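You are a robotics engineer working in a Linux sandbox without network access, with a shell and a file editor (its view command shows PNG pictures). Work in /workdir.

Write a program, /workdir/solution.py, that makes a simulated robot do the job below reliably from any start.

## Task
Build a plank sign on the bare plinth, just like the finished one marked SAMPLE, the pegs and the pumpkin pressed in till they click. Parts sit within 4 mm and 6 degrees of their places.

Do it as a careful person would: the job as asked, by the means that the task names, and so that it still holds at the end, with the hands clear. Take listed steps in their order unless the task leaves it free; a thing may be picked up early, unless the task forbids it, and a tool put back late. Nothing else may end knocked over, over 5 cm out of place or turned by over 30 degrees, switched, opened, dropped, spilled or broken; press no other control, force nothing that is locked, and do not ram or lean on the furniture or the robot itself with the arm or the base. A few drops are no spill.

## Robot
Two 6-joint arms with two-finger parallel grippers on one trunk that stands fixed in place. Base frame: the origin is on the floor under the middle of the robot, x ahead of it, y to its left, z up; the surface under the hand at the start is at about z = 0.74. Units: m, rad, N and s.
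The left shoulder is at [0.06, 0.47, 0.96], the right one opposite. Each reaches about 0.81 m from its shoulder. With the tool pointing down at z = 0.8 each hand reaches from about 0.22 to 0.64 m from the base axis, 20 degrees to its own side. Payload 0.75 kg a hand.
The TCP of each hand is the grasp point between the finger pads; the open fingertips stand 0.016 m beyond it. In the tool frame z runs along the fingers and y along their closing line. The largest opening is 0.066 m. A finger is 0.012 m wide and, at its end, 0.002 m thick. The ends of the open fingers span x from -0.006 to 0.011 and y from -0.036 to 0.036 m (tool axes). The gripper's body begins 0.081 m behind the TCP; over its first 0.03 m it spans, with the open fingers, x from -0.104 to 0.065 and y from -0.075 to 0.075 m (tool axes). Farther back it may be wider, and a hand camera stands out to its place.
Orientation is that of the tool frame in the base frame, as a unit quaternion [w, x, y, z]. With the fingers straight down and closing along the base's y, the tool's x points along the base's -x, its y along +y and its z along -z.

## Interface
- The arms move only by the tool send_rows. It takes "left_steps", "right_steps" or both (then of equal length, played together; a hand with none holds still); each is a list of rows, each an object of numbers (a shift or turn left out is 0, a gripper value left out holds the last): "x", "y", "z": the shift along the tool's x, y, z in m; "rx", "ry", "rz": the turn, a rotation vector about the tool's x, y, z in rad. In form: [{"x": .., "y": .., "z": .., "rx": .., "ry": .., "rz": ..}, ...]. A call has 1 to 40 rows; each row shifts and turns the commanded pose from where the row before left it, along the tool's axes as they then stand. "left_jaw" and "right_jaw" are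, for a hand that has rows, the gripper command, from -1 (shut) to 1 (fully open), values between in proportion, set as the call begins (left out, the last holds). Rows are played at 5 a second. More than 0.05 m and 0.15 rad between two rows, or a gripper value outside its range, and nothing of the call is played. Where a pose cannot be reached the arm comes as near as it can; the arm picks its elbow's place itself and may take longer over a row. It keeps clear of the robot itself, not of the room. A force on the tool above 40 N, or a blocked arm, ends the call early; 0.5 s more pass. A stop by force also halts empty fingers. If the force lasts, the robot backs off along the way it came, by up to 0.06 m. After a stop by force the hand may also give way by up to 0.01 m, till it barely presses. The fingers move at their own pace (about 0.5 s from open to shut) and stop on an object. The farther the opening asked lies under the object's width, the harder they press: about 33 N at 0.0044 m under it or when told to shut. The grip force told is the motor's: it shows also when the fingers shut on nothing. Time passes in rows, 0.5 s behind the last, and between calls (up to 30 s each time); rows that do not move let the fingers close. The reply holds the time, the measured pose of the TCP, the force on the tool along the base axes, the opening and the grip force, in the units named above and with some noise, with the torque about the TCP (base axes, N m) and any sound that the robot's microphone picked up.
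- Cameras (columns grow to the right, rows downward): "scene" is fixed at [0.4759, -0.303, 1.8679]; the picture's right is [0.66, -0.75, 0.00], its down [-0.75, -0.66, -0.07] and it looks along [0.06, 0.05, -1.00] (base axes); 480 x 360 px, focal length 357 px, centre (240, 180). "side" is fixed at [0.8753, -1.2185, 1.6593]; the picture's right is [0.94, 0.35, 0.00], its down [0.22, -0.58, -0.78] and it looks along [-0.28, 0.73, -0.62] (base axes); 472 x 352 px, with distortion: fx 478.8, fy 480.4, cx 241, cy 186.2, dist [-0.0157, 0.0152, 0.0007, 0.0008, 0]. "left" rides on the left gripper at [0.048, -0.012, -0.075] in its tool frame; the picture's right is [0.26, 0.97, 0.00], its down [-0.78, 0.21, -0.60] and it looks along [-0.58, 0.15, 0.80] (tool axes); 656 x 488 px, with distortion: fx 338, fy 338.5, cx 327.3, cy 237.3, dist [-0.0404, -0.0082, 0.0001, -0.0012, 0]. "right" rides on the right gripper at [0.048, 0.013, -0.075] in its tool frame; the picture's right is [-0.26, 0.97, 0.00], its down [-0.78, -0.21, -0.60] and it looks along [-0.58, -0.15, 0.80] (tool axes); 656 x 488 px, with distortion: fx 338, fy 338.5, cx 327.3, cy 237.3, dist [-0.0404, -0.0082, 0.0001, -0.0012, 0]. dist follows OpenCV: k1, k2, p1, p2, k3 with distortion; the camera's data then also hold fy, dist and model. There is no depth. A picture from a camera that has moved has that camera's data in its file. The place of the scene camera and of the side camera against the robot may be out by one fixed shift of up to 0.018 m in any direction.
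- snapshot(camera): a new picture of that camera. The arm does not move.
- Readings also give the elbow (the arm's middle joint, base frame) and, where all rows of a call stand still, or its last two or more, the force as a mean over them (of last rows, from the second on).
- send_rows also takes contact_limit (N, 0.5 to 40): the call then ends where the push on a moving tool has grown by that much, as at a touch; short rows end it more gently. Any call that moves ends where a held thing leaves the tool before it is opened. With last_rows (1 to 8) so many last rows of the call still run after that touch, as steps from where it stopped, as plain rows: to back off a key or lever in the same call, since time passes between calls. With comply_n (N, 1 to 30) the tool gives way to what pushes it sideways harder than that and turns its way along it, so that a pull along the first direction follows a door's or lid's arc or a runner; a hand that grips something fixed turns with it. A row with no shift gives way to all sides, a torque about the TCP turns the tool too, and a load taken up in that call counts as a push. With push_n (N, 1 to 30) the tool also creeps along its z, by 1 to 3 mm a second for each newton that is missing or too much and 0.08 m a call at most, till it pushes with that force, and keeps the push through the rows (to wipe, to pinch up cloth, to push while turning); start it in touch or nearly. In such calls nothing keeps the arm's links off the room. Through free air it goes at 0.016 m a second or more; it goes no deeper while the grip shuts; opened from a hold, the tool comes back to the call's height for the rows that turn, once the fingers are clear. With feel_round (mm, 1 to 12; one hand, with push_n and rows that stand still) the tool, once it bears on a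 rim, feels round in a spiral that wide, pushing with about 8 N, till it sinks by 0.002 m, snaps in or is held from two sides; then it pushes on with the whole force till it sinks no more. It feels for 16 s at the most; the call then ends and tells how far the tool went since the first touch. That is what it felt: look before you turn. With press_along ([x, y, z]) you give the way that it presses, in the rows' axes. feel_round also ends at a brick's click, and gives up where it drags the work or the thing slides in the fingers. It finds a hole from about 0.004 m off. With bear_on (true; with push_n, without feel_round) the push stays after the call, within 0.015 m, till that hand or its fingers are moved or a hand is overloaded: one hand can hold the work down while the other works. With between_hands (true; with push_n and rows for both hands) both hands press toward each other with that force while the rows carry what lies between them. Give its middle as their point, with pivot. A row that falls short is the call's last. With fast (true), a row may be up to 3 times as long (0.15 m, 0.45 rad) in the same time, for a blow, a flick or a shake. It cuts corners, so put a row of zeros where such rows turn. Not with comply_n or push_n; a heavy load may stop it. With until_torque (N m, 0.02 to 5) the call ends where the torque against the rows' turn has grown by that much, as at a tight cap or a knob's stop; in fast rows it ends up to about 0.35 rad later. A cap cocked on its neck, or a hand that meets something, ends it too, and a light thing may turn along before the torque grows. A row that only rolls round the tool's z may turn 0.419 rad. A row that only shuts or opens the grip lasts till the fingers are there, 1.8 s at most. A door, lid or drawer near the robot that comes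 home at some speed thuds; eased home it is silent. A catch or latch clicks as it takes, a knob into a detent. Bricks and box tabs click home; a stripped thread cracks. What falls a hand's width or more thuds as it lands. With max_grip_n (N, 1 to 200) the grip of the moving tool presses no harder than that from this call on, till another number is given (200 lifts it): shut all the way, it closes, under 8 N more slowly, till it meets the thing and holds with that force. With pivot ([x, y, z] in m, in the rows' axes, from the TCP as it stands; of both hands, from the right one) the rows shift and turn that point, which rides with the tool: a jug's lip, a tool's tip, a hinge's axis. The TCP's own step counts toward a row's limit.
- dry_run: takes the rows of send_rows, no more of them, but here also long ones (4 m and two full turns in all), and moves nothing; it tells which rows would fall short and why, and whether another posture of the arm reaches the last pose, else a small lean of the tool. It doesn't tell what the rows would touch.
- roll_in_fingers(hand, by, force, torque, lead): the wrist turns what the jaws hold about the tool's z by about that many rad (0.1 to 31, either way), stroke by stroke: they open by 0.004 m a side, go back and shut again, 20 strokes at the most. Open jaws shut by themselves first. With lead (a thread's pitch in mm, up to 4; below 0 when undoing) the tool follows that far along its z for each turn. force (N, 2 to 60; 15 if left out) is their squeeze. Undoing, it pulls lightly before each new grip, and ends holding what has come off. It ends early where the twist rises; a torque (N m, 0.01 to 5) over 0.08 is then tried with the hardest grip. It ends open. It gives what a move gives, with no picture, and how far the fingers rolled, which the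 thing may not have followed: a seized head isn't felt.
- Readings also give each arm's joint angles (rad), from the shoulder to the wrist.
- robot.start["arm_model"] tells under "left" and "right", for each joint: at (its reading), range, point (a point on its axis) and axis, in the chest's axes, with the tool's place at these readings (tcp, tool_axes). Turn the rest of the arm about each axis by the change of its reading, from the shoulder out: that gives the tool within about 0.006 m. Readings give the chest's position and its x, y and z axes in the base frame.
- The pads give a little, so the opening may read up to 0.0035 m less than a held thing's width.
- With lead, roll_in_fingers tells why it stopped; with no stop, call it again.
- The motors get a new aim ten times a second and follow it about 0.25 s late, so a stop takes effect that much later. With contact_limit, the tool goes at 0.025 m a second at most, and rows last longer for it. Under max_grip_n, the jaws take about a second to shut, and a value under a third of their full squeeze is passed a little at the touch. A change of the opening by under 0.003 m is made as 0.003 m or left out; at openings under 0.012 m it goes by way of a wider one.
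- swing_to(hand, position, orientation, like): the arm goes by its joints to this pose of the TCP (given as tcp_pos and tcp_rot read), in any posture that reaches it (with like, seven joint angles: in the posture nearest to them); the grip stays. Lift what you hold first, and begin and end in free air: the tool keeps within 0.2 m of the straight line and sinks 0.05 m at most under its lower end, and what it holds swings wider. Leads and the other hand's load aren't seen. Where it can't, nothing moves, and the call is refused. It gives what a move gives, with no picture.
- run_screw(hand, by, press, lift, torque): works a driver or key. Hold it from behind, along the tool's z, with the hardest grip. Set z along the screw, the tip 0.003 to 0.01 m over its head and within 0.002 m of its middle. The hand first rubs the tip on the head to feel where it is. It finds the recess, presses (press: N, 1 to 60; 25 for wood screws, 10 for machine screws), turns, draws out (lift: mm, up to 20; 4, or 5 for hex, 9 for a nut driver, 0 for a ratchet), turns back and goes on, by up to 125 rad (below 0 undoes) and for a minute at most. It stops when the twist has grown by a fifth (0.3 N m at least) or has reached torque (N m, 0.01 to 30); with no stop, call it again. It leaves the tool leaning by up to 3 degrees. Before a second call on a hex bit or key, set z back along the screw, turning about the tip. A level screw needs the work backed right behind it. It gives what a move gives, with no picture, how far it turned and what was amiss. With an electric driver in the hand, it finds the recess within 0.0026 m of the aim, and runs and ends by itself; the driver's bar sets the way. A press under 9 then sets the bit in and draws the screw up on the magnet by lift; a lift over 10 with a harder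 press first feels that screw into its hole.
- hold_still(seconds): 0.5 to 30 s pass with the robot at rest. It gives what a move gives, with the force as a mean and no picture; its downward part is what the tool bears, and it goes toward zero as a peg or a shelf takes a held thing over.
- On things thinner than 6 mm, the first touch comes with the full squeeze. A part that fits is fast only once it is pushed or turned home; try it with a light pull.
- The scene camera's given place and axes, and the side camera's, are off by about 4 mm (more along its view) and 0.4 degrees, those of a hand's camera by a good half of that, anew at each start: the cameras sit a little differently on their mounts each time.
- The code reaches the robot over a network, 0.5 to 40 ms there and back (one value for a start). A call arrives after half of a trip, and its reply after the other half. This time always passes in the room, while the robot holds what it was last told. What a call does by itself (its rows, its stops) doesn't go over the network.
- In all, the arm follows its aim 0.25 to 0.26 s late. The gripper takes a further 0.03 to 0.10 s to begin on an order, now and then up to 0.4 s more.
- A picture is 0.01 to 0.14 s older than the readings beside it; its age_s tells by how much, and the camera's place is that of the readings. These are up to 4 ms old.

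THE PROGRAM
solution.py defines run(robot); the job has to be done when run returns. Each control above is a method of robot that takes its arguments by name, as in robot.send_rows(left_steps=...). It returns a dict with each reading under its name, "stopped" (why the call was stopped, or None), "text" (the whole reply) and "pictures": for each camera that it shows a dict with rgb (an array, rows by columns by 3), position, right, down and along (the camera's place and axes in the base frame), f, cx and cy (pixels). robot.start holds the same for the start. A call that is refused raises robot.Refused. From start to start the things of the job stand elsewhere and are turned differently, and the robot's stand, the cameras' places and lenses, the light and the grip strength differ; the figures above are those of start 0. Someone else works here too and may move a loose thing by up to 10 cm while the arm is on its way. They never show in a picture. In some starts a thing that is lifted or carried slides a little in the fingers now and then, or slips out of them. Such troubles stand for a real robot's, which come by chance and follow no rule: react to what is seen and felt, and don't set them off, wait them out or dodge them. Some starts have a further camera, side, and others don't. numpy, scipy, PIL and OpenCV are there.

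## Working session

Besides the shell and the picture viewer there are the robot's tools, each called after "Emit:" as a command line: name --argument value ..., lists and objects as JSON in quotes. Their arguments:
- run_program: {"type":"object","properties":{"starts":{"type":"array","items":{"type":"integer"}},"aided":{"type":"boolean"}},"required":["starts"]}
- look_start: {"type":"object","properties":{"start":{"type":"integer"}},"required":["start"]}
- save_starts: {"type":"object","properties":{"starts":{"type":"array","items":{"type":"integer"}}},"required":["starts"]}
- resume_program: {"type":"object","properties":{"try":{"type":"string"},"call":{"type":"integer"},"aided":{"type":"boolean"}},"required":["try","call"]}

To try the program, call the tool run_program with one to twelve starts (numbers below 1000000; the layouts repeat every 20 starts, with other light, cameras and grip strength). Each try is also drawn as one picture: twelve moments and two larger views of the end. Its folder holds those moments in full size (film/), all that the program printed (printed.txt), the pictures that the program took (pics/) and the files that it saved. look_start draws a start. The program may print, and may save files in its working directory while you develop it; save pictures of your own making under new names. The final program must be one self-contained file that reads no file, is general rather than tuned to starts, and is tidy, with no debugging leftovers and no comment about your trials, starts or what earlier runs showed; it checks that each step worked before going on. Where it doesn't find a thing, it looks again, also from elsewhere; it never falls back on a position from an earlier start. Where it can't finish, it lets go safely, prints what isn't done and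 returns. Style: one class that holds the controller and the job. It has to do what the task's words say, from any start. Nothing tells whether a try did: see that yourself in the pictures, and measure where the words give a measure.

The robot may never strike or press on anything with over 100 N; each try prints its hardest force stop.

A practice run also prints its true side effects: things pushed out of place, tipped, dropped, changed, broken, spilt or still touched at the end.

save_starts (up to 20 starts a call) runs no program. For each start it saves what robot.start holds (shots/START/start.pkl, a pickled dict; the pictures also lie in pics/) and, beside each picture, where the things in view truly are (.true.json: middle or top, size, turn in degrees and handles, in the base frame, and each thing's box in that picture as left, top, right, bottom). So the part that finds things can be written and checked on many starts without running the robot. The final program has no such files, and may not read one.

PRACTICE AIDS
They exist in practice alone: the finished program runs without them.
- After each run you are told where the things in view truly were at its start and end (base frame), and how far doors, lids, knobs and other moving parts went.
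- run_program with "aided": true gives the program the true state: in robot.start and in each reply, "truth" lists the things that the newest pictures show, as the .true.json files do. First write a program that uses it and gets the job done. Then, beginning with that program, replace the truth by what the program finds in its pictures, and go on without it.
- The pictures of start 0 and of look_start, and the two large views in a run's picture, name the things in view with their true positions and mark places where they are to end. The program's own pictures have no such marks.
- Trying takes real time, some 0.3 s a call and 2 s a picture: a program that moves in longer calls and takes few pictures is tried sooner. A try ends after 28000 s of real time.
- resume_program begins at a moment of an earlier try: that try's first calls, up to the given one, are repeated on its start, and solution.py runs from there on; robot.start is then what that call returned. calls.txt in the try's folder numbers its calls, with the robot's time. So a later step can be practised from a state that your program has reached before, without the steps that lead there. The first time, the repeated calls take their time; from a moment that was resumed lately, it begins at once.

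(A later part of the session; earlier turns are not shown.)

```bash
cd /workdir; cat src/e_seeing.py
```

```text
    # ------------------------------------------------------------ seeing

    def snap(self, camera):
        return self.view_of(camera, self.robot.snapshot(camera=camera)["pictures"][camera])

    def view_of(self, camera, picture):
        view = Record(camera=camera, lens=picture, rgb=np.float32(picture["rgb"]), edges={}, tint=None)
        if camera in HANDS:
            arm = self.arms[camera]
            self.note(camera, camera_pose(picture) @ inv(arm.camera))
            view.q, view.width = arm.q, arm.width
        return view

    def outline(self, view, things, spacing=5):
        """Points on the things' visible edges, and how the unknowns move them in the picture."""
        lens, (C, moves_eye), blinds, columns = view.lens, self.eye(view), self.blinds(view), []
        for owner, thing in enumerate(things):
            T, moves_thing = self.locate(thing)
            M = inv(C) @ T
            points, steps, edge, slop = contour(thing.form, inv(M)[:3, 3])
            pixels = project(lens, move(M, points))
            along = project(lens, move(M, points + steps)) - pixels
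            length = np.linalg.norm(along, axis=1) * in_picture(lens, move(M, points))
            run = np.cumsum(length)
            keep = np.flatnonzero(run // spacing > (run - length) // spacing)
            keep = keep[~hidden(C[:3, 3], move(T, points[keep]), blinds)] if len(keep) else keep
            if len(keep):
                near = move(M, points[keep])
                flow = np.stack([project(lens, near + 1e-5 * axis) - pixels[keep] for axis in (X, Y, Z)], -1) * 1e5
                lengthwise = np.abs(unit(steps[keep])[:, np.ptp(thing.form.cloud, axis=0).argmax()])
                free = thing.parent in HANDS + (None,) and not thing.form.pieces
                levers = np.where(slop[keep, None] > ROUGH, M[:3, 3], near)
                rows = np.concatenate([flow, np.cross(levers[:, None], flow)], -1)
                columns.append((pixels[keep], unit(along[keep])[:, ::-1] * (1, -1),
                                rows @ (adjoint(inv(C)) @ (moves_thing - moves_eye)),
                                slop[keep] * lens["f"] / near[:, 2],
                                np.bincount(edge[keep])[edge[keep]], np.full(len(keep), owner), free & (lengthwise < 0.5)))
        if not columns:
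            return None
        pixels, normals, flow, slop, fellows, owner, end = map(np.concatenate, zip(*columns))
        owned = np.eye(len(things))[owner]
        outward = ((pixels - owned @ (owned.T @ pixels / np.maximum(owned.sum(0), 1)[:, None])) * normals).sum(1)
        return Record(pixels=pixels, normals=normals, flow=flow, slop=slop, owner=owner, end=end,
                      swell=0.4 * np.sign(outward)[:, None] * owned,
                      across=np.einsum("ni,nij->nj", normals, flow),
                      weight=1 / ((0.35 ** 2 + slop ** 2) * np.maximum(1, fellows * spacing / 18)))

    def snap_to_edges(self, view, marks):
        """The likely change of the unknowns that lays an outline on the picture's edges."""
        some = self.rng.permutation(len(marks.pixels))[:250]
        values, vectors = np.linalg.eigh(self.cov)
        root = vectors * np.sqrt(np.maximum(values, 0))
        _, sizes, ways = np.linalg.svd(marks.across[some] @ root / np.sqrt(len(some)), full_matrices=False)
        if sizes[0] < 1.2:
            return np.zeros(len(self.cov))
        ways = root @ ways[sizes > 0.6].T
        flow, sizes = marks.flow[some] @ ways, sizes[sizes > 0.6]
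        slant = np.round(np.arctan2(*marks.normals[some].T[::-1]) / np.pi * 8).astype(int) % 8
        best, spread = np.zeros(len(sizes)), np.ones(len(sizes))
        for blur in (6, 2) if sizes[0] > 6 else (2,):
            strength = self.edge_strength(view, blur)

            def score(guesses):
                at = np.round(marks.pixels[some] + np.einsum("nij,mj->mni", flow, guesses)).astype(int)
                at = np.clip(at, 0, np.subtract(strength.shape[1::-1], 1))
                return strength[at[..., 1], at[..., 0], slant].mean(1) * np.exp(-0.01 * (guesses ** 2).sum(1))

            best = climb(score, best, spread, self.rng, 3000 if blur == 6 else 1000)[0]
            spread = np.minimum(1, 4 / sizes)
        return ways @ best

    @staticmethod
    def edge_strength(view, blur):
        if not view.edges:
            view.edges[0] = edge_maps(view.rgb)
        if blur not in view.edges:
            smooth = cv2.GaussianBlur(view.edges[0], (0, 0), blur)
            view.edges[blur] = smooth - cv2.blur(smooth, (8 * blur + 1,) * 2)
        return view.edges[blur]

    def fit(self, view, things, search=True):
        """Updates the estimate by one picture; for each thing, its points and the share that fit.

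        The share is low for a thing whose sides fit but whose ends don't.
        """
        before, marks = self.memory(), self.outline(view, things)
        if marks is None or len(marks.pixels) < 8:
            return np.zeros(len(things), int), np.zeros(len(things))
        identity = np.eye(len(self.cov))
        change = self.snap_to_edges(view, marks) if search else np.zeros(len(identity))
        for reach in (5, 3, 2):
            self.recall(before, change)
            marks = self.outline(view, things) or marks
            offsets, power = find_edges(view.rgb, marks.pixels, marks.normals, reach + 1)
            offsets = offsets + (marks.across @ change)[:, None]
            scale, each = (reach / 3 + marks.slop)[:, None], np.arange(len(power))
            for _ in range(4):
                miss = offsets - (marks.across @ change)[:, None]
                nearness = 1 / (1 + (miss / scale) ** 2)
                chosen = each, (np.sqrt(power) * nearness).argmax(1)
                told = weighed(marks, marks.weight * (power[chosen] > 0) * nearness[chosen] ** 2)
                gain = told @ marks.across @ self.cov
                change = self.cov @ np.linalg.solve(identity + gain, told @ offsets[chosen])
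        self.recall(before, change)
        self.cov -= self.cov @ np.linalg.solve(identity + gain, gain)
        self.cov = (self.cov + self.cov.T) / 2
        fitting = (power[chosen] > 0) & (np.abs(miss[chosen]) < 0.9 + 1.2 * marks.slop)
        count, fitted, whole, ends, met = (np.bincount(marks.owner, weights, len(things)) for weights in (
            None, fitting / (0.5 + marks.slop), 1 / (0.5 + marks.slop), marks.end, marks.end & fitting))
        return count, np.minimum(fitted / np.maximum(whole, 1e-9), 0.45 + (met + 1) / (ends + 1))

    def tint_of(self, view):
        """The picture's tints against the table's."""
        if view.tint is None:
            tint = tints(view.rgb)
            spots = self.free_spots(view, 0.015)
            if len(spots) < 30:
                spots = self.free_spots(view, 0.004)
            if len(spots) >= 30:
                seen = sample(tint, project(view.lens, move(inv(self.eye(view)[0]), spots)))
                self.grounds[view.camera] = np.median(seen[seen[:, 0] <= np.percentile(seen[:, 0], 60)], 0)
            view.tint = tint - self.grounds.get(view.camera, self.grounds["scene"])
        return view.tint

    def shown(self, view, points):
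        """Those of the points that a picture shows, as far as known things tell."""
        C = self.eye(view)[0]
        points = points[in_picture(view.lens, move(inv(C), points))]
        return points[~hidden(C[:3, 3], points, self.blinds(view))] if len(points) else points

    def tints_at(self, view, points):
        points = move(inv(self.eye(view)[0]), self.shown(view, points))
        return sample(self.tint_of(view), project(view.lens, points)) if len(points) else points

    def free_spots(self, view, pitch):
        spots = itertools.product(np.arange(0.2, 0.95, pitch), np.arange(-0.76, 0.7, pitch), [TABLE])
        return self.shown(view, np.array(list(spots)))

    def stain(self, view, colour):
        """Where a picture shows a colour that no known thing accounts for."""
        image, C = likeness(self.tint_of(view), colour), inv(self.eye(view)[0])
        for thing in self.present():
            points = move(C @ self.where(thing), thing.form.cloud)
            plain = thing.form.solids[0].colour in {DARK, TAN} - {colour} and thing is not self.sample
            if not plain and points[:, 2].min() > 0.02:
                cv2.fillConvexPoly(image, cv2.convexHull(np.int32(project(view.lens, points) + 0.5)), 0)
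        return image

    def candidates(self, view, parts, spots, count, twist_apart=0.7):
        """Likely (score, x, y, yaw) of a thing that rests like this, by its colours alone."""
        C, groups = inv(self.eye(view)[0]), probes(parts, self.rng)
        maps = {colour: self.stain(view, colour) for colour in {group[0] for group in groups}}

        def score(guesses):
            turned = np.exp(1j * guesses[:, 2:])
            total = 0
            for colour, points, weights in groups:
                at = turned * (points[:, 0] + 1j * points[:, 1]) + guesses[:, :1] + 1j * guesses[:, 1:2]
                at = np.stack([at.real, at.imag, np.broadcast_to(TABLE + points[:, 2], at.shape)], -1)
                total = total + sample(maps[colour], project(view.lens, move(C, at))) @ weights
            return total

        colour, points, _ = groups[0]
        size = np.ptp(points, axis=0).max()
        around = spots[:, None] + (0, 0, points[:, 2].mean()) + 0.12 * size * np.array([0 * X, X, Y, -X, -Y])
        spots = spots[sample(maps[colour], project(view.lens, move(C, around))).mean(1) > 0.15][:, :2]
        if not len(spots):
            return []
        guesses = np.c_[np.repeat(spots, 24, 0), np.tile(np.arange(24) * np.pi / 12, len(spots))]
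        marks, found = np.concatenate([score(part) for part in np.array_split(guesses, 1 + len(guesses) // 5000)]), []
        for _ in range(count):
            start = guesses[marks.argmax()]
            best, mark = climb(score, start, (0.006, 0.006, 0.12), self.rng, 300, 3)
            found.append((mark, *best))
            apart = np.hypot(*(guesses[:, :2] - start[:2]).T)
            marks[(apart < max(0.03, 0.2 * size)) & (np.abs(wrap(guesses[:, 2] - start[2])) < twist_apart)] = -9
            marks[apart < 0.6 * size] -= 0.025
        return sorted(found, reverse=True)

    def family(self, thing):
        return [thing] + [other for other in self.things if other.known and other.parent is thing]

    def find(self, view, thing):
        """Searches a picture for a thing that rests on the table, with all it carries."""
        family = self.family(thing)
        places = [np.eye(4)] + [other.value for other in family[1:]]
        spots, crowded = self.free_spots(view, 0.008), 0.04 * sum(member.seated for member in family)
        options = [(0.45, thing.value)] if thing.value[2, 3] > 0 else []
        for rest in thing.form.rests:
            parts = [(member.form, rest @ T, member.colour) for member, T in zip(family, places)]
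            options += [(mark + crowded, flat(x, y, yaw) @ rest)
                        for mark, x, y, yaw in self.candidates(view, parts, spots, 24, 0.4)]
        before, tried, C = self.memory(), [], self.eye(view)[0]
        for mark, T in sorted(options, key=lambda option: -option[0])[:24]:
            if mark > 0.25:
                for yaw in (0.12, 0.04):
                    self.put(thing, T, (0.009, 0.009, 0.0002, 0.001, 0.001, yaw))
                    count, share = self.fit(view, family)
                    T = self.where(thing)
                aside = (C @ inv(self.eye(view)[0]) @ T - T)[:3, 3] * (1, 1, 0)
                tried.append((mark + 2 * count @ share / max(count.sum(), 25), shift(aside) @ T))
                self.recall(before)
        mark, T = max(tried, key=lambda option: option[0], default=(0, None))
        if mark < 1.95:
            thing.known = False
            return False
        if thing is self.plank_rack and T[0, 1] < 0:
            T = T @ turn(np.pi * Z)
        self.put(thing, T, (0.05, 0.05, 0.0002, 0.001, 0.001, 0.2))
        self.fit(view, family, search=False)
        self.doubt(thing, NUDGE / 4, shift(T[:3, 3]))
        return True

    def try_fit(self, view, things, spread=None, enough=GOOD_FIT):
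        """Keeps a fit only if it is good: True, False, or None if too little is in sight."""
        before = self.memory()
        if spread is not None:
            T, parent = self.where(things[0]), things[0].parent
            self.doubt(things[0], spread, self.tool(parent) if parent in HANDS else T if parent else shift(T[:3, 3]))
        count, share = self.fit(view, things)
        if count.sum() >= 14 and count @ share / count.sum() > enough:
            return True
        self.recall(before)
        return False if count.sum() >= 25 else None

    def painted(self, view, plank):
        """Whether a plank's top shows its own colour rather than the rack's."""
        seen = self.tints_at(view, move(self.where(plank), np.linspace(-0.09 * X, 0.09 * X, 40) + (PLANK_HIGH + 0.001) * Z))
        if plank.colour is None or not len(seen):
            return True
        own, rack = (np.linalg.norm((seen - colour)[:, :2], axis=1) for colour in (np.multiply(0.85, plank.colour), TAN))
        return np.mean(own < rack) > 0.5

    def fit_tipped(self, view, plank):
        """Fits a racked plank, upright or tipped either way in its slot; the answer is that of try_fit."""
        before, tried, misfits = self.memory(), [], 0
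        for lean in (0, TIPPED, -TIPPED):
            plank.value = plank.home[1] @ turn(lean * X, 0.004 * Z)
            self.doubt(plank, LEAN, self.where(plank))
            (count,), (share,) = self.fit(view, [plank])
            if count >= 14 and share > FAIR_FIT and self.painted(view, plank):
                tried.append((share, self.memory()))
            misfits += count >= 25
            self.recall(before)
        if tried:
            self.recall(max(tried, key=lambda option: option[0])[1])
        return bool(tried) if tried or misfits == 3 else None

    def study(self, view):
        """Updates the estimate by a picture and notes, for each thing in sight, whether it fits."""
        apart = [thing for thing in self.present() if thing.form.pieces or thing.parent in HANDS]
        rigid = self.present(but=apart + [self.sample])
        before = self.memory()
        count, share = self.fit(view, rigid)
        strays = []
        for thing, points, part in zip(rigid, count, share):
            thing.fits = True if points >= 14 and part > GOOD_FIT else None
            members = [among(other, self.family(thing)) for other in rigid]
            if points and part < GOOD_FIT or count[members] @ share[members] < GOOD_FIT * count[members].sum():
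                strays.append(thing)
        if strays:
            self.recall(before)
            good = [thing for thing in rigid if not among(thing, strays) and not among(thing.parent, strays)]
            if not self.try_fit(view, good):
                for thing in good:
                    thing.fits = None
        for thing in sorted(strays, key=lambda stray: stray.parent is not None):
            if thing.parent is None:
                family = [other for other in rigid if among(other, self.family(thing))]
                enough = 0.55 if thing is self.plank_rack else GOOD_FIT
                thing.fits = self.try_fit(view, family, NUDGE) or self.try_fit(view, [thing], NUDGE, enough)
            elif thing.parent.fits is False:
                thing.fits = False
            elif thing.parent is self.plank_rack:
                thing.fits = self.try_fit(view, [thing]) or self.fit_tipped(view, thing)
            else:
                thing.fits = (self.try_fit(view, [thing]) or self.try_fit(view, [thing], PLAY)
                              or self.try_fit(view, [thing], enough=FAIR_FIT))
        for thing in apart:
            thing.fits = None if thing.parent == view.camera else self.try_fit(view, [thing])
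            if thing.fits is False and thing.parent in HANDS:
                thing.fits = (self.try_fit(view, [thing], SLIDE + 2 * thing.form.roll)
                              or self.try_fit(view, [thing], enough=FAIR_FIT))
            elif thing.fits is False:
                thing.fits = self.try_fit(view, [thing], PLAY if thing.seated else TUMBLE / 2)
        return view

    def resting_poses(self, view, thing, spots):
        """How a part may rest at these spots, by its colours, the likeliest first."""
        options = [(mark, flat(x, y, yaw) @ rest) for rest in thing.form.rests
                   for mark, x, y, yaw in self.candidates(view, [(thing.form, rest, thing.colour)], spots, 3)]
        return [T for mark, T in sorted(options, key=lambda option: -option[0]) if mark > 0.2]

    def triangulate(self, views, thing, spots):
        """Guesses at a peg or the pumpkin over these spots, however it leans, from its colours in several views."""
        def matches(points, body, blur=1):
            maps = [likeness(self.tint_of(view), body.colour) for view in views]
            maps = [cv2.GaussianBlur(image, (0, 0), blur) - cv2.blur(image, (6 * blur + 19,) * 2) for image in maps]
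            return np.array([sample(image, project(view.lens, move(inv(self.eye(view)[0]), points)))
                             for image, view in zip(maps, views)])

        form, axes, found = thing.form, unit(self.rng.normal(size=(600, 3))), [Z]
        heads = spots[:, None] + np.outer(np.arange(0.012, 0.07, 0.003), Z)
        marks = np.maximum(matches(heads, form.solids[0], int(800 * form.radius)), 0.01).prod(0)
        head = heads[marks >= 0.85 * marks.max()].mean(0)
        axes = axes[head[2] + form.tip * axes[:, 2] > TABLE - 0.005]
        marks = sum(matches(head + axes[:, None] * np.linspace(*body.points[:2, 2], 7)[1:-1, None], body).mean((0, 2))
                    for body in form.solids[1:])
        for axis in axes[np.argsort(-marks)]:
            if len(found) < 5 and (np.dot(found, axis) < 0.85).all():
                found.append(axis)
        return [shift(head) @ turn(swing(Z, axis)) for axis in found]

    def cover(self, views, thing, poses):
        """For each pose of a long part, one near it, leaning or not, that covers its colour in all the views."""
        body, beads = thing.form.solids[0], self.rng.permutation(thing.form.beads)[:80]
        middle, size = body.points.mean(0), np.ptp(body.points, axis=0)
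        edges = beads[:, :3] - middle
        points = np.vstack([0.85 * edges, edges + 0.005 * (beads[:, 6:9] + beads[:, 9:12])])
        maps = [(view.lens, inv(self.eye(view)[0]), self.stain(view, thing.colour or body.colour)) for view in views]
        for T in poses:
            def score(guesses):
                at = move(T, middle + guesses[:, None, :3] + points @ Rotation.from_rotvec(-guesses[:, 3:]).as_matrix())
                shown = sum(sample(image, project(lens, move(C, at))) for lens, C, image in maps) / len(maps)
                return shown @ np.repeat([1, -0.6], 80) / 80 - 30 * np.maximum(0, TABLE - at[:, :80, 2].min(1))

            best = climb(score, np.zeros(6), np.r_[[0.015] * 3, 0.15 + 0.5 * (size > 0.1)], self.rng, 2000, 8)[0]
            yield T @ shift(best[:3]) @ turn(best[3:], middle)

    def fit_part(self, views, thing, spots):
        """Settles on the guess at a loose part that fits all the views best."""
        before, tried, planes = self.memory(), [], self.obstacles(but=[thing])
        poses = [T for view in views for T in self.resting_poses(view, thing, spots)[:3]]
        poses += self.triangulate(views, thing, spots) if thing.form.pieces else list(self.cover(views, thing, poses))
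        spread = TUMBLE if thing.form.pieces else TUMBLE / 2
        for T in poses:
            self.put(thing, T, 0 * spread)
            for k, view in enumerate(views + views):
                self.doubt(thing, spread / 6 if k else spread, shift(self.middle(thing)))
                self.fit(view, [thing])
            count, share = np.hstack([self.fit(view, [thing], search=False) for view in views])
            colours = np.mean([self.colour_match(view, thing) for view in views])
            sunk = max(0, -0.003 - gap(thing.form, self.where(thing), planes))
            if count.sum() >= 25 and count @ share / count.sum() > GOOD_FIT and colours > 0.3 and sunk < 0.006:
                tried.append((count @ share / count.sum() + colours + np.log(count.sum()) / 4 - 50 * sunk, self.memory()))
            self.recall(before)
        if tried:
            self.recall(max(tried, key=lambda option: option[0])[1])
        return bool(tried)

    def colour_match(self, view, thing):
        """How well the middle of a thing's bodies shows the colours they should have."""
        M, marks = inv(self.eye(view)[0]) @ self.where(thing), []
        for body in thing.form.solids:
            middle = body.points.mean(0)
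            points = move(M, middle + 0.5 * (body.points - middle))
            tint = sample(self.tint_of(view), project(view.lens, points))
            marks.append(likeness(tint, thing.colour or body.colour).mean())
        return np.average(marks, weights=[2, 2, 1][:len(marks)])

    def read_groove(self, view, post):
        """Turns the estimate of a standing post to the quarter whose groove fits; whether that was clear."""
        upright, votes, post.form = post.value, np.zeros(4), POST
        for quarter in range(4):
            post.value = upright @ turn(quarter * np.pi / 2 * Z)
            marks = self.outline(view, [post], spacing=3)
            if marks is not None:
                offsets, power = find_edges(view.rgb, marks.pixels, marks.normals, 2.5)
                votes[quarter] = (2 * ((power > 0) & (np.abs(offsets) < 1)).any(1) - 1) @ marks.weight
        post.value = upright
        self.rename(post, turn(votes.argmax() * np.pi / 2 * Z))
        post.form = POST if votes.max() - np.sort(votes)[-2] > 70 else PLAIN_POST
        return post.form is POST

    def rename(self, thing, symmetry):
        """Swaps a thing's pose for one in which it looks much the same."""
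        thing.value, A = thing.value @ symmetry, adjoint(inv(symmetry))
        self.cov[thing.slot] = A @ self.cov[thing.slot]
        self.cov[:, thing.slot] = self.cov[:, thing.slot] @ A.T
```

```bash
cd /workdir; cat src/b_shapes.py
```

```text
# ---------------------------------------------------------------- shapes

FACES = 14
# Tints against the table's, as warmth, lack of green and lightness (see tints).
DARK, TAN, CREAM = (0.74, 0.02, -0.18), (0.8, -0.16, -0.03), (0.3, -0.05, 0.12)
SHADE, ORANGE = (0.55, 0.0, -0.62), (1.45, 0.06, -0.12)


def solid(points, colour=None):
    """A convex body: its corners and its planes, padded to a fixed count."""
    points = np.asarray(points, float)
    planes = np.unique(np.round(ConvexHull(points).equations, 6) + 0.0, axis=0)
    planes = np.vstack([planes, np.tile([0, 0, 0, -9.0], (FACES - len(planes), 1))])
    return Record(points=points, planes=planes, colour=colour)


def box(xs, ys, zs, colour=None):
    return solid(list(itertools.product(xs, ys, zs)), colour)


def block(half_x, half_y, low, high, colour=None, x=0, y=0):
    return box((x - half_x, x + half_x), (y - half_y, y + half_y), (low, high), colour)


def drum(radius, low, high, colour):
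    return solid([(x, y, z) for x, y in circle(radius * 0.92, 0, 0, 8) for z in (low, high)], colour)


def oblong(half_x, half_y, x=0, y=0):
    return [(x + i * half_x, y + j * half_y) for i, j in ((-1, -1), (1, -1), (1, 1), (-1, 1))]


def circle(radius, x, y, sides=10):
    radius /= np.cos(np.pi / sides)
    steps = np.arange(sides) * 2 * np.pi / sides
    return list(zip(x + radius * np.cos(steps), y + radius * np.sin(steps)))


def rim(outline, z, facing=Z):
    """Edges, as (start, end, normal, normal), round an opening in a level face."""
    return [((*a, z), (*b, z), facing, facing) for a, b in zip(outline, outline[1:] + outline[:1])]


def prism(outline, low, high):
    pairs = list(zip(outline, outline[1:] + outline[:1]))
    sides = [unit([b[1] - a[1], a[0] - b[0], 0]) for a, b in pairs]
    edges = []
    for i, (a, b) in enumerate(pairs):
        edges += [((*a, high), (*b, high), Z, sides[i]), ((*a, low), (*b, low), -Z, sides[i]),
                  ((*a, low), (*a, high), sides[i - 1], sides[i])]
    return edges


def skin(body, spacing):
    """Points all over a body's surface."""
    found = [body.points]
    for a, b, c in body.points[ConvexHull(body.points).simplices]:
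        n = int(max(np.linalg.norm([b - a, c - a, c - b], axis=1)) / spacing * 2) + 1
        i, j = np.triu_indices(n + 1)
        found.append(a + np.outer(i, b - a) / n + np.outer(j - i, c - a) / n)
    found = np.vstack(found)
    first = np.unique(np.round(found / spacing), axis=0, return_index=True)[1]
    return found[np.union1d(first, np.arange(len(body.points)))]


def shape(solids, edges=(), pieces=(), spacing=0.012):
    """What a thing looks like: its sharp edges, or the round pieces it is made of."""
    beads = []
    for number, (a, b, first, second) in enumerate(np.array(edges, float)):
        count = int(np.linalg.norm(b - a) / 0.0015) + 1
        beads += [(*(a + (b - a) * (k + 0.5) / count), *(b - a) / count, *first, *second, number)
                  for k in range(count)]
    return Record(solids=solids, beads=np.array(beads), pieces=pieces, roll=0 * ROLL, rests=[np.eye(4)],
                  planes=np.array([body.planes for body in solids]),
                  cloud=np.vstack([skin(body, spacing) for body in solids]))


def knob(radius, half_height, shaft, stem, colour):
    """A pumpkin head on a pointed shaft, about the head's middle; seated, the head stays a little proud."""
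    tip = -half_height - shaft
    arc, around = np.linspace(-np.pi / 2, np.pi / 2, 11), np.arange(28) * np.pi / 14
    head = zip(radius * (0.47 + 0.53 * np.cos(arc)), half_height * np.sin(arc))
    pin = zip([0.0011, 0.00265, 0.00265], [tip, tip + 0.007, 0])
    pieces = [np.array([(r * np.cos(a), r * np.sin(a), z) for r, z in line for a in around]) for line in (head, pin)]
    solids = [drum(radius, -half_height, half_height, colour), drum(0.00265, tip, -half_height, TAN),
              drum(0.002, half_height, half_height + stem, SHADE)]
    made = shape(solids, pieces=pieces)
    made.radius, made.tip, made.half_height, made.roll = radius, tip, half_height, ROLL
    made.depth = shaft - 0.0012
    made.rests = [shift(0, 0, radius * 0.93) @ turn(-tilt * Y) for tilt in (1.47, 1)] + [shift(0, 0, -tip)]
    return made


PLINTH_TOP, SOCKET_X, SOCKET_Y, SOCKET_HALF = 0.026, 0.1, 0.022, 0.0095
POST_TOP, POST_HALF, TENON, TENON_HALF = 0.181, 0.013, 0.022, 0.009
PLANK_HALF, PLANK_HIGH, PLANKS = 0.095, 0.036, 5
RAIL_HALF, PEG_X, POST_HOLE, PUMPKIN_AT = 0.008, 0.104, -0.004, (0.085, -0.026)
RAIL_Z = PLINTH_TOP + POST_TOP + RAIL_HALF
MOUTH = [(0.013, -0.0072), (0.004, -0.0072), (0.004, 0.0072), (0.013, 0.0072)]

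PLINTH = shape([block(0.135, 0.05, 0, PLINTH_TOP, DARK)]
               + [block(0.006, 0.006, 0.024, 0.025, SHADE, x, SOCKET_Y) for x in (-SOCKET_X, SOCKET_X)],
               prism(oblong(0.135, 0.05), 0, PLINTH_TOP) + rim(circle(0.0032, *PUMPKIN_AT), PLINTH_TOP)
               + [edge for x in (-SOCKET_X, SOCKET_X)
                  for edge in rim(oblong(SOCKET_HALF, SOCKET_HALF, x, SOCKET_Y), PLINTH_TOP)])
PLAIN_POST = shape([block(POST_HALF, POST_HALF, 0, POST_TOP, DARK), block(TENON_HALF, TENON_HALF, -TENON, 0, TAN)],
                   prism(oblong(POST_HALF, POST_HALF), 0, POST_TOP))
POST = shape(PLAIN_POST.solids,
             prism(oblong(POST_HALF, POST_HALF), 0, POST_TOP)
             + prism(oblong(TENON_HALF, TENON_HALF), -TENON, -0.001)[1::3]
             + prism(oblong(TENON_HALF, TENON_HALF), -TENON, -0.001)[2::3]
             + rim(MOUTH, POST_TOP)[:3] + rim(circle(0.0032, POST_HOLE, 0), POST_TOP)
             + [((POST_HALF, y, 0), (POST_HALF, y, POST_TOP - 0.007), X, X) for y in (-0.0046, 0.0046)])
PLANK = shape([block(PLANK_HALF, 0.004, 0, PLANK_HIGH)],
              prism(oblong(PLANK_HALF, 0.004), 0, PLANK_HIGH))
RAIL = shape([block(0.125, 0.016, -RAIL_HALF, RAIL_HALF, DARK)],
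             prism(oblong(0.125, 0.016), -RAIL_HALF, RAIL_HALF)
             + [edge for x in (-PEG_X, PEG_X) for up in (-1, 1)
                for edge in rim(circle(0.00375, x, 0), up * RAIL_HALF, up * Z)])
PEG = knob(0.0157, 0.0107, 0.0338, 0.007, CREAM)
PUMPKIN = knob(0.0227, 0.0155, 0.021, 0.01, ORANGE)
PLANK_SLOTS = [shift(0, 0.052 * (k - 2), 0.006) for k in range(PLANKS)]
PLANK_RACK = shape([block(0.105, 0.12, 0, 0.013, TAN)],
                   prism(oblong(0.105, 0.12), 0, 0.013)
                   + [edge for slot in PLANK_SLOTS for edge in rim(oblong(0.0973, 0.005, y=slot[1, 3]), 0.013)])
POST_RACK = shape([block(0.1, 0.08, 0, 0.036, TAN)],
                  prism(oblong(0.1, 0.08), 0, 0.036)
                  + [edge for x in (-0.07, 0, 0.07) for edge in rim(circle(0.0035, x, -0.05), 0.036)])
SOCKETS = [shift(-SOCKET_X, SOCKET_Y, PLINTH_TOP), shift(SOCKET_X, SOCKET_Y, PLINTH_TOP) @ turn(np.pi * Z)]
POST_SLOTS = [shift(x, 0.05, 0.036) for x in (-0.045, 0.045)]
SAMPLE = shape([block(0.135, 0.05, 0, PLINTH_TOP, DARK),
                block(0.125, 0.016, RAIL_Z - RAIL_HALF, RAIL_Z + RAIL_HALF, DARK, y=SOCKET_Y),
                block(0.088, 0.004, PLINTH_TOP, RAIL_Z, y=SOCKET_Y),
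                block(0.019, 0.019, PLINTH_TOP, 0.065, ORANGE, *PUMPKIN_AT)]
               + [block(POST_HALF, POST_HALF, PLINTH_TOP, RAIL_Z, DARK, x, SOCKET_Y)
                  for x in (-SOCKET_X, SOCKET_X)]
               + [block(0.013, 0.013, RAIL_Z + RAIL_HALF, 0.248, CREAM, x, SOCKET_Y) for x in (-PEG_X, PEG_X)],
               prism(oblong(0.135, 0.05), 0, PLINTH_TOP)
               + prism(oblong(0.125, 0.016, y=SOCKET_Y), RAIL_Z - RAIL_HALF, RAIL_Z + RAIL_HALF)
               + [edge for x in (-SOCKET_X, SOCKET_X) for edge in
                  prism(oblong(POST_HALF, POST_HALF, x, SOCKET_Y), PLINTH_TOP, RAIL_Z - RAIL_HALF)[2::3]])


def plank_place(level):
    return shift(0, SOCKET_Y, PLINTH_TOP + level * PLANK_HIGH)


def grounded(form, T):
    """A pose lowered or raised till the shape touches the ground."""
    return shift(0, 0, -move(T, form.cloud)[:, 2].min()) @ T


for bar, over in ((PLAIN_POST, Y), (POST, Y), (PLANK, X), (RAIL, X)):
    bar.rests = [grounded(bar, turn(angle * over)) for angle in (0, np.pi / 2)]
FACE_UP, FACE_DOWN = (Record(**{**vars(PLANK), "rests": [grounded(PLANK, turn(angle * X))]})
                      for angle in (-np.pi / 2, np.pi / 2))

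OPENING, SPARE = 0.066, 0.014
FINGER = shape([solid([(x, y, 0.016) for x in (-0.003, 0.0105) for y in (0, 0.0025)]
                      + [(x, y, -0.045) for x in (-0.031, 0.023) for y in (0, 0.029)]),
                box((-0.031, 0.023), (0, 0.035), (-0.08, -0.045))], spacing=0.005)
PALM = shape([box((-0.037, 0.027), (-0.075, 0.075), (-0.098, -0.076)),
              box((0.03, 0.066), (-0.026, 0.026), (-0.1, -0.073)),
              box((-0.115, -0.037), (-0.027, 0.027), (-0.14, -0.095)),
              box((-0.037, 0.035), (-0.036, 0.036), (-0.225, -0.098))], spacing=0.01)
LOWER_LINK = shape([box((-FOREARM - 0.03, 0.025), (-0.036, 0.036), (-0.036, 0.036))])
UPPER_LINK = shape([box((-0.07, 0.03), (-0.045, 0.045), (-0.12, UPPER_ARM + 0.03))])
PLATFORM = shape([box((-0.4, 0.19), (-0.9, 0.9), (0.7, 0.84))], spacing=1)
ROOM = shape([box((-0.4, 1.5), (-1.2, 1.2), (0.5, TABLE))] + PLATFORM.solids, spacing=1)
BOARD = shape([block(SOCKET_X + POST_HALF, POST_HALF, 0, RAIL_Z, y=SOCKET_Y)], spacing=0.02)
MIRROR = np.diag([1.0, -1, 1, 1])


def planes_of(placed):
    """The planes, in the base frame, of shapes given with their poses."""
    return np.vstack([form.planes @ inv(T) for form, T in placed])


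def heights(points, planes):
    """How far each point lies over each plane of each body."""
    rows = np.float32(planes.reshape(-1, 4))
    return (np.float32(points) @ rows[:, :3].T + rows[:, 3]).reshape(len(points), -1, FACES)


def gap(form, T, planes):
    """How near a shape comes to any of the bodies, up to 0.1 m."""
    points = move(T, form.cloud)
    middle = (points.min(0) + points.max(0)) / 2
    near = heights(middle[None], planes)[0].max(1) < np.linalg.norm(np.ptp(points, axis=0)) / 2 + 0.06
    return min(0.1, heights(points, planes[near]).max(2).min()) if near.any() else 0.1


def grasp(point, closing, approach, tilt, depth, width, cost):
    """A tool pose that pinches a point, depth behind the fingertips, tilted about the closing line.

    Its ways are the tool poses, each with a cost, from which shutting the fingers leads to it.
    """
    axes = turn(tilt * closing)[:3, :3] @ np.c_[np.cross(closing, approach), closing, approach]
    pinch = np.array([0.0035, 0, 0.016 - depth])
    T = pose(axes, point) @ shift(-pinch)
    return Record(T=T, pinch=pinch, width=width, gape=np.clip(width + SPARE, 0.028, OPENING),
                  ways=T[None], costs=np.array([cost]))


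def degrees(limit, step):
    return np.radians(np.arange(-limit, limit + 1, step))


def grasps(form):
    """The ways to take hold of a thing, in its own frame."""
    both, found = (1, -1), []
    if form.pieces:
        for tilt, depth in itertools.product(degrees(140, 10), (0.0105, 0.008, 0.0055)):
            found.append(grasp(0.002 * abs(np.sin(tilt)) * Z, Y, -Z, tilt, depth, 2 * form.radius,
                               0.9 * abs(tilt) + 0.15 * (tilt < 0) + 1.25 - 120 * depth))
    elif form is POST:
        for closing, tilt, height in itertools.product((Y, -Y, X, -X), degrees(90, 15), (0.166, 0.125, 0.085)):
            found.append(grasp(height * Z, closing, -Z, tilt, 0.016, 2 * POST_HALF, 0.3 * abs(closing[0]) + 4 * height))
    elif form is PLANK:
        for side, tilt, x in itertools.product(both, degrees(30, 10), (0, -0.015, 0.015, -0.03, 0.03)):
            found.append(grasp((x, 0, 0.026), side * Y, -Z, tilt, 0.01, 0.008, 1.5 * abs(tilt) + 20 * abs(x)))
    elif form is FACE_UP or form is FACE_DOWN:
        for side, tilt, x in itertools.product(both, degrees(50, 10), (0, -0.03, 0.03)):
            found.append(grasp((x, 0, PLANK_HIGH / 2), side * Z, -form.rests[0][2, :3], tilt,
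                               (0.0012 - 0.0068 * abs(np.sin(tilt))) / np.cos(tilt), PLANK_HIGH, abs(tilt) + 10 * abs(x)))
    elif form is RAIL:
        for side, up, tilt, x in itertools.product(both, both, degrees(45, 15), (0, -0.03, 0.03, -0.08, 0.08)):
            for closing, approach, width in ((Y, Z, 0.032), (Z, Y, 0.016)):
                found.append(grasp((x, 0, 0), side * closing, up * approach, tilt, 0.0035 - 0.004 * abs(tilt), width,
                                   0.7 * abs(tilt) + 500 * x * x))
    elif form is PLINTH:
        for end, side, tilt in itertools.product(both, both, degrees(40, 10)):
            for closing, wall in ((end * X, 0.135 - SOCKET_X - SOCKET_HALF), (Y, 0.05 - SOCKET_Y - SOCKET_HALF)):
                point = np.array([end * SOCKET_X, SOCKET_Y, PLINTH_TOP - 0.002]) + closing * (SOCKET_HALF + wall / 2)
                point -= turn(tilt * side * closing)[:3, 2] * (0.007, 0.007, 0)
                found.append(grasp(point, side * closing, -Z, tilt, 0.005 - 0.005 * abs(tilt), wall, 1.5 * abs(tilt)))
    skews = degrees(0 if form is POST else 32, 4)
    for hold in found:
        points = move(inv(hold.T), form.cloud)
        hold.back = shift(0, 0, min(-0.04, points[np.abs(points[:, 0]) < 0.025, 2].min() - 0.022))
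        if form.pieces:
            hold.ways = np.array([turn(roll * Z) @ hold.T for roll in degrees(180, 10)[1:]])
        else:
            hold.ways = np.array([hold.T @ turn(skew * X, hold.pinch) for skew in skews])
            hold.costs = hold.costs + 4 * np.abs(skews)
    return found


def rough_grasps(form, T):
    """Ways to take a peg or the pumpkin at T from above, good enough to lay it down elsewhere.

    Where the fingers have to close along its shaft, they pass over that and take the head by its upper rim.
    """
    found, tilts = [], np.radians([-30, -15, 0, 15, 30, 40, 46, 50, 54])
    for heading, tilt in itertools.product(degrees(180, 10)[1:], tilts):
        axes = pointing(0 * Z, heading, tilt)[:3, :3]
        under, closing, approach = axes.T @ T[:3, :3]
        along = abs(closing[2])
        pinches = [(0 * Z, depth * form.radius / PEG.radius, 2 * form.radius, 3 * along ** 2 + 1.2 - 120 * depth)
                   for depth in (0.009, 0.005, 0.001) if along < 0.83]
        if along > 0.88 and tilt > 0.5:
            pinches = [(-0.013 * under, 0.003, 2 * form.half_height + 0.001, 13 - 10 * along)]
        for point, depth, width, cost in pinches:
            found.append(grasp(point, closing, approach, 0, depth, width, cost + abs(tilt) / 2))
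            found[-1].back = shift(axes[2] * (0.022 + 1.3 * form.radius))
    return found


def thumbs(form):
    """Ways to set both fingertips on the head of a standing peg or pumpkin, astride its stem."""
    found = []
    for tilt in degrees(50, 10):
        tip = np.array([0.00375 + 0.00675 * np.clip(5 * tilt, -1, 1), 0, 0.016])
        T = pointing((form.half_height + 0.003) * Z, 0, tilt) @ shift(-tip)
        found.append(Record(T=T, pinch=tip, width=0.012, gape=0.012, back=shift(0.04 * T[2, :3]), costs=np.array([abs(tilt)]),
                            ways=np.array([turn(roll * Z) @ T for roll in degrees(180, 10)[1:]])))
    return found


for graspable in (PEG, PUMPKIN, POST, PLANK, FACE_UP, FACE_DOWN, RAIL, PLINTH):
    graspable.grasps = grasps(graspable)
PLAIN_POST.grasps = POST.grasps
```

```bash
cd /workdir; ls; ls -d tries/054* 2>/dev/null | head -20; cat dev/x2.py; cat dev/lg.sh; cat dev/build.sh; cat dev/ed.py
```

```text
dev
pics
runs
shots
solution.py
src
src_ctx10_start
src_ctx11_start
src_ctx8_start
src_ctx9_start
start0

FILM = False
def run(robot):
    guarded(robot, lambda b: b.run())
#!/bin/bash
# lg.sh RUN from to : compact log between two call numbers
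awk -v a=${2:-0} -v b=${3:-9999} '{ if (match($0, /(@| )[0-9]+ /)) { t=substr($0,RSTART+1,RLENGTH-2); if ($1!="true" && $1!="hold" && $1!="est") n=t+0 } if (n>=a && n<=b) print }' /workdir/runs/$1*/log.txt | grep -v "  see.*bad: \[\]" | sed 's/  */ /g;s/ F \[.*w / w /;s/\[ /[/g;s/\. / /g;s/\.\]/]/g'
#!/bin/bash
# build.sh [experiment.py] -> solution.py (debug build); without argument the final build
cd /workdir
if [ -n "$1" ]; then cat src/[a-y]_*.py dev/dbg.py "$1" > solution.py; else cat src/[a-z]_*.py > solution.py; fi
python -c "import ast;ast.parse(open('/workdir/solution.py').read())" && wc -l solution.py
import os; os.chdir('/workdir')
import glob
def path(p): return p if '/' in p else glob.glob(f'src/{p}_*.py')[0]
def sub(p,a,b):
    p=path(p); s=open(p).read(); assert a in s,(p,a); assert s.count(a)==1,(p,a,'many'); open(p,'w').write(s.replace(a,b))
def cut(p,a,z,b):
    "replace from the start of a up to the start of z (or the end) by b"
    p=path(p); s=open(p).read(); i=s.index(a); j=s.index(z,i+1) if z else len(s); open(p,'w').write(s[:i]+b+s[j:])
```

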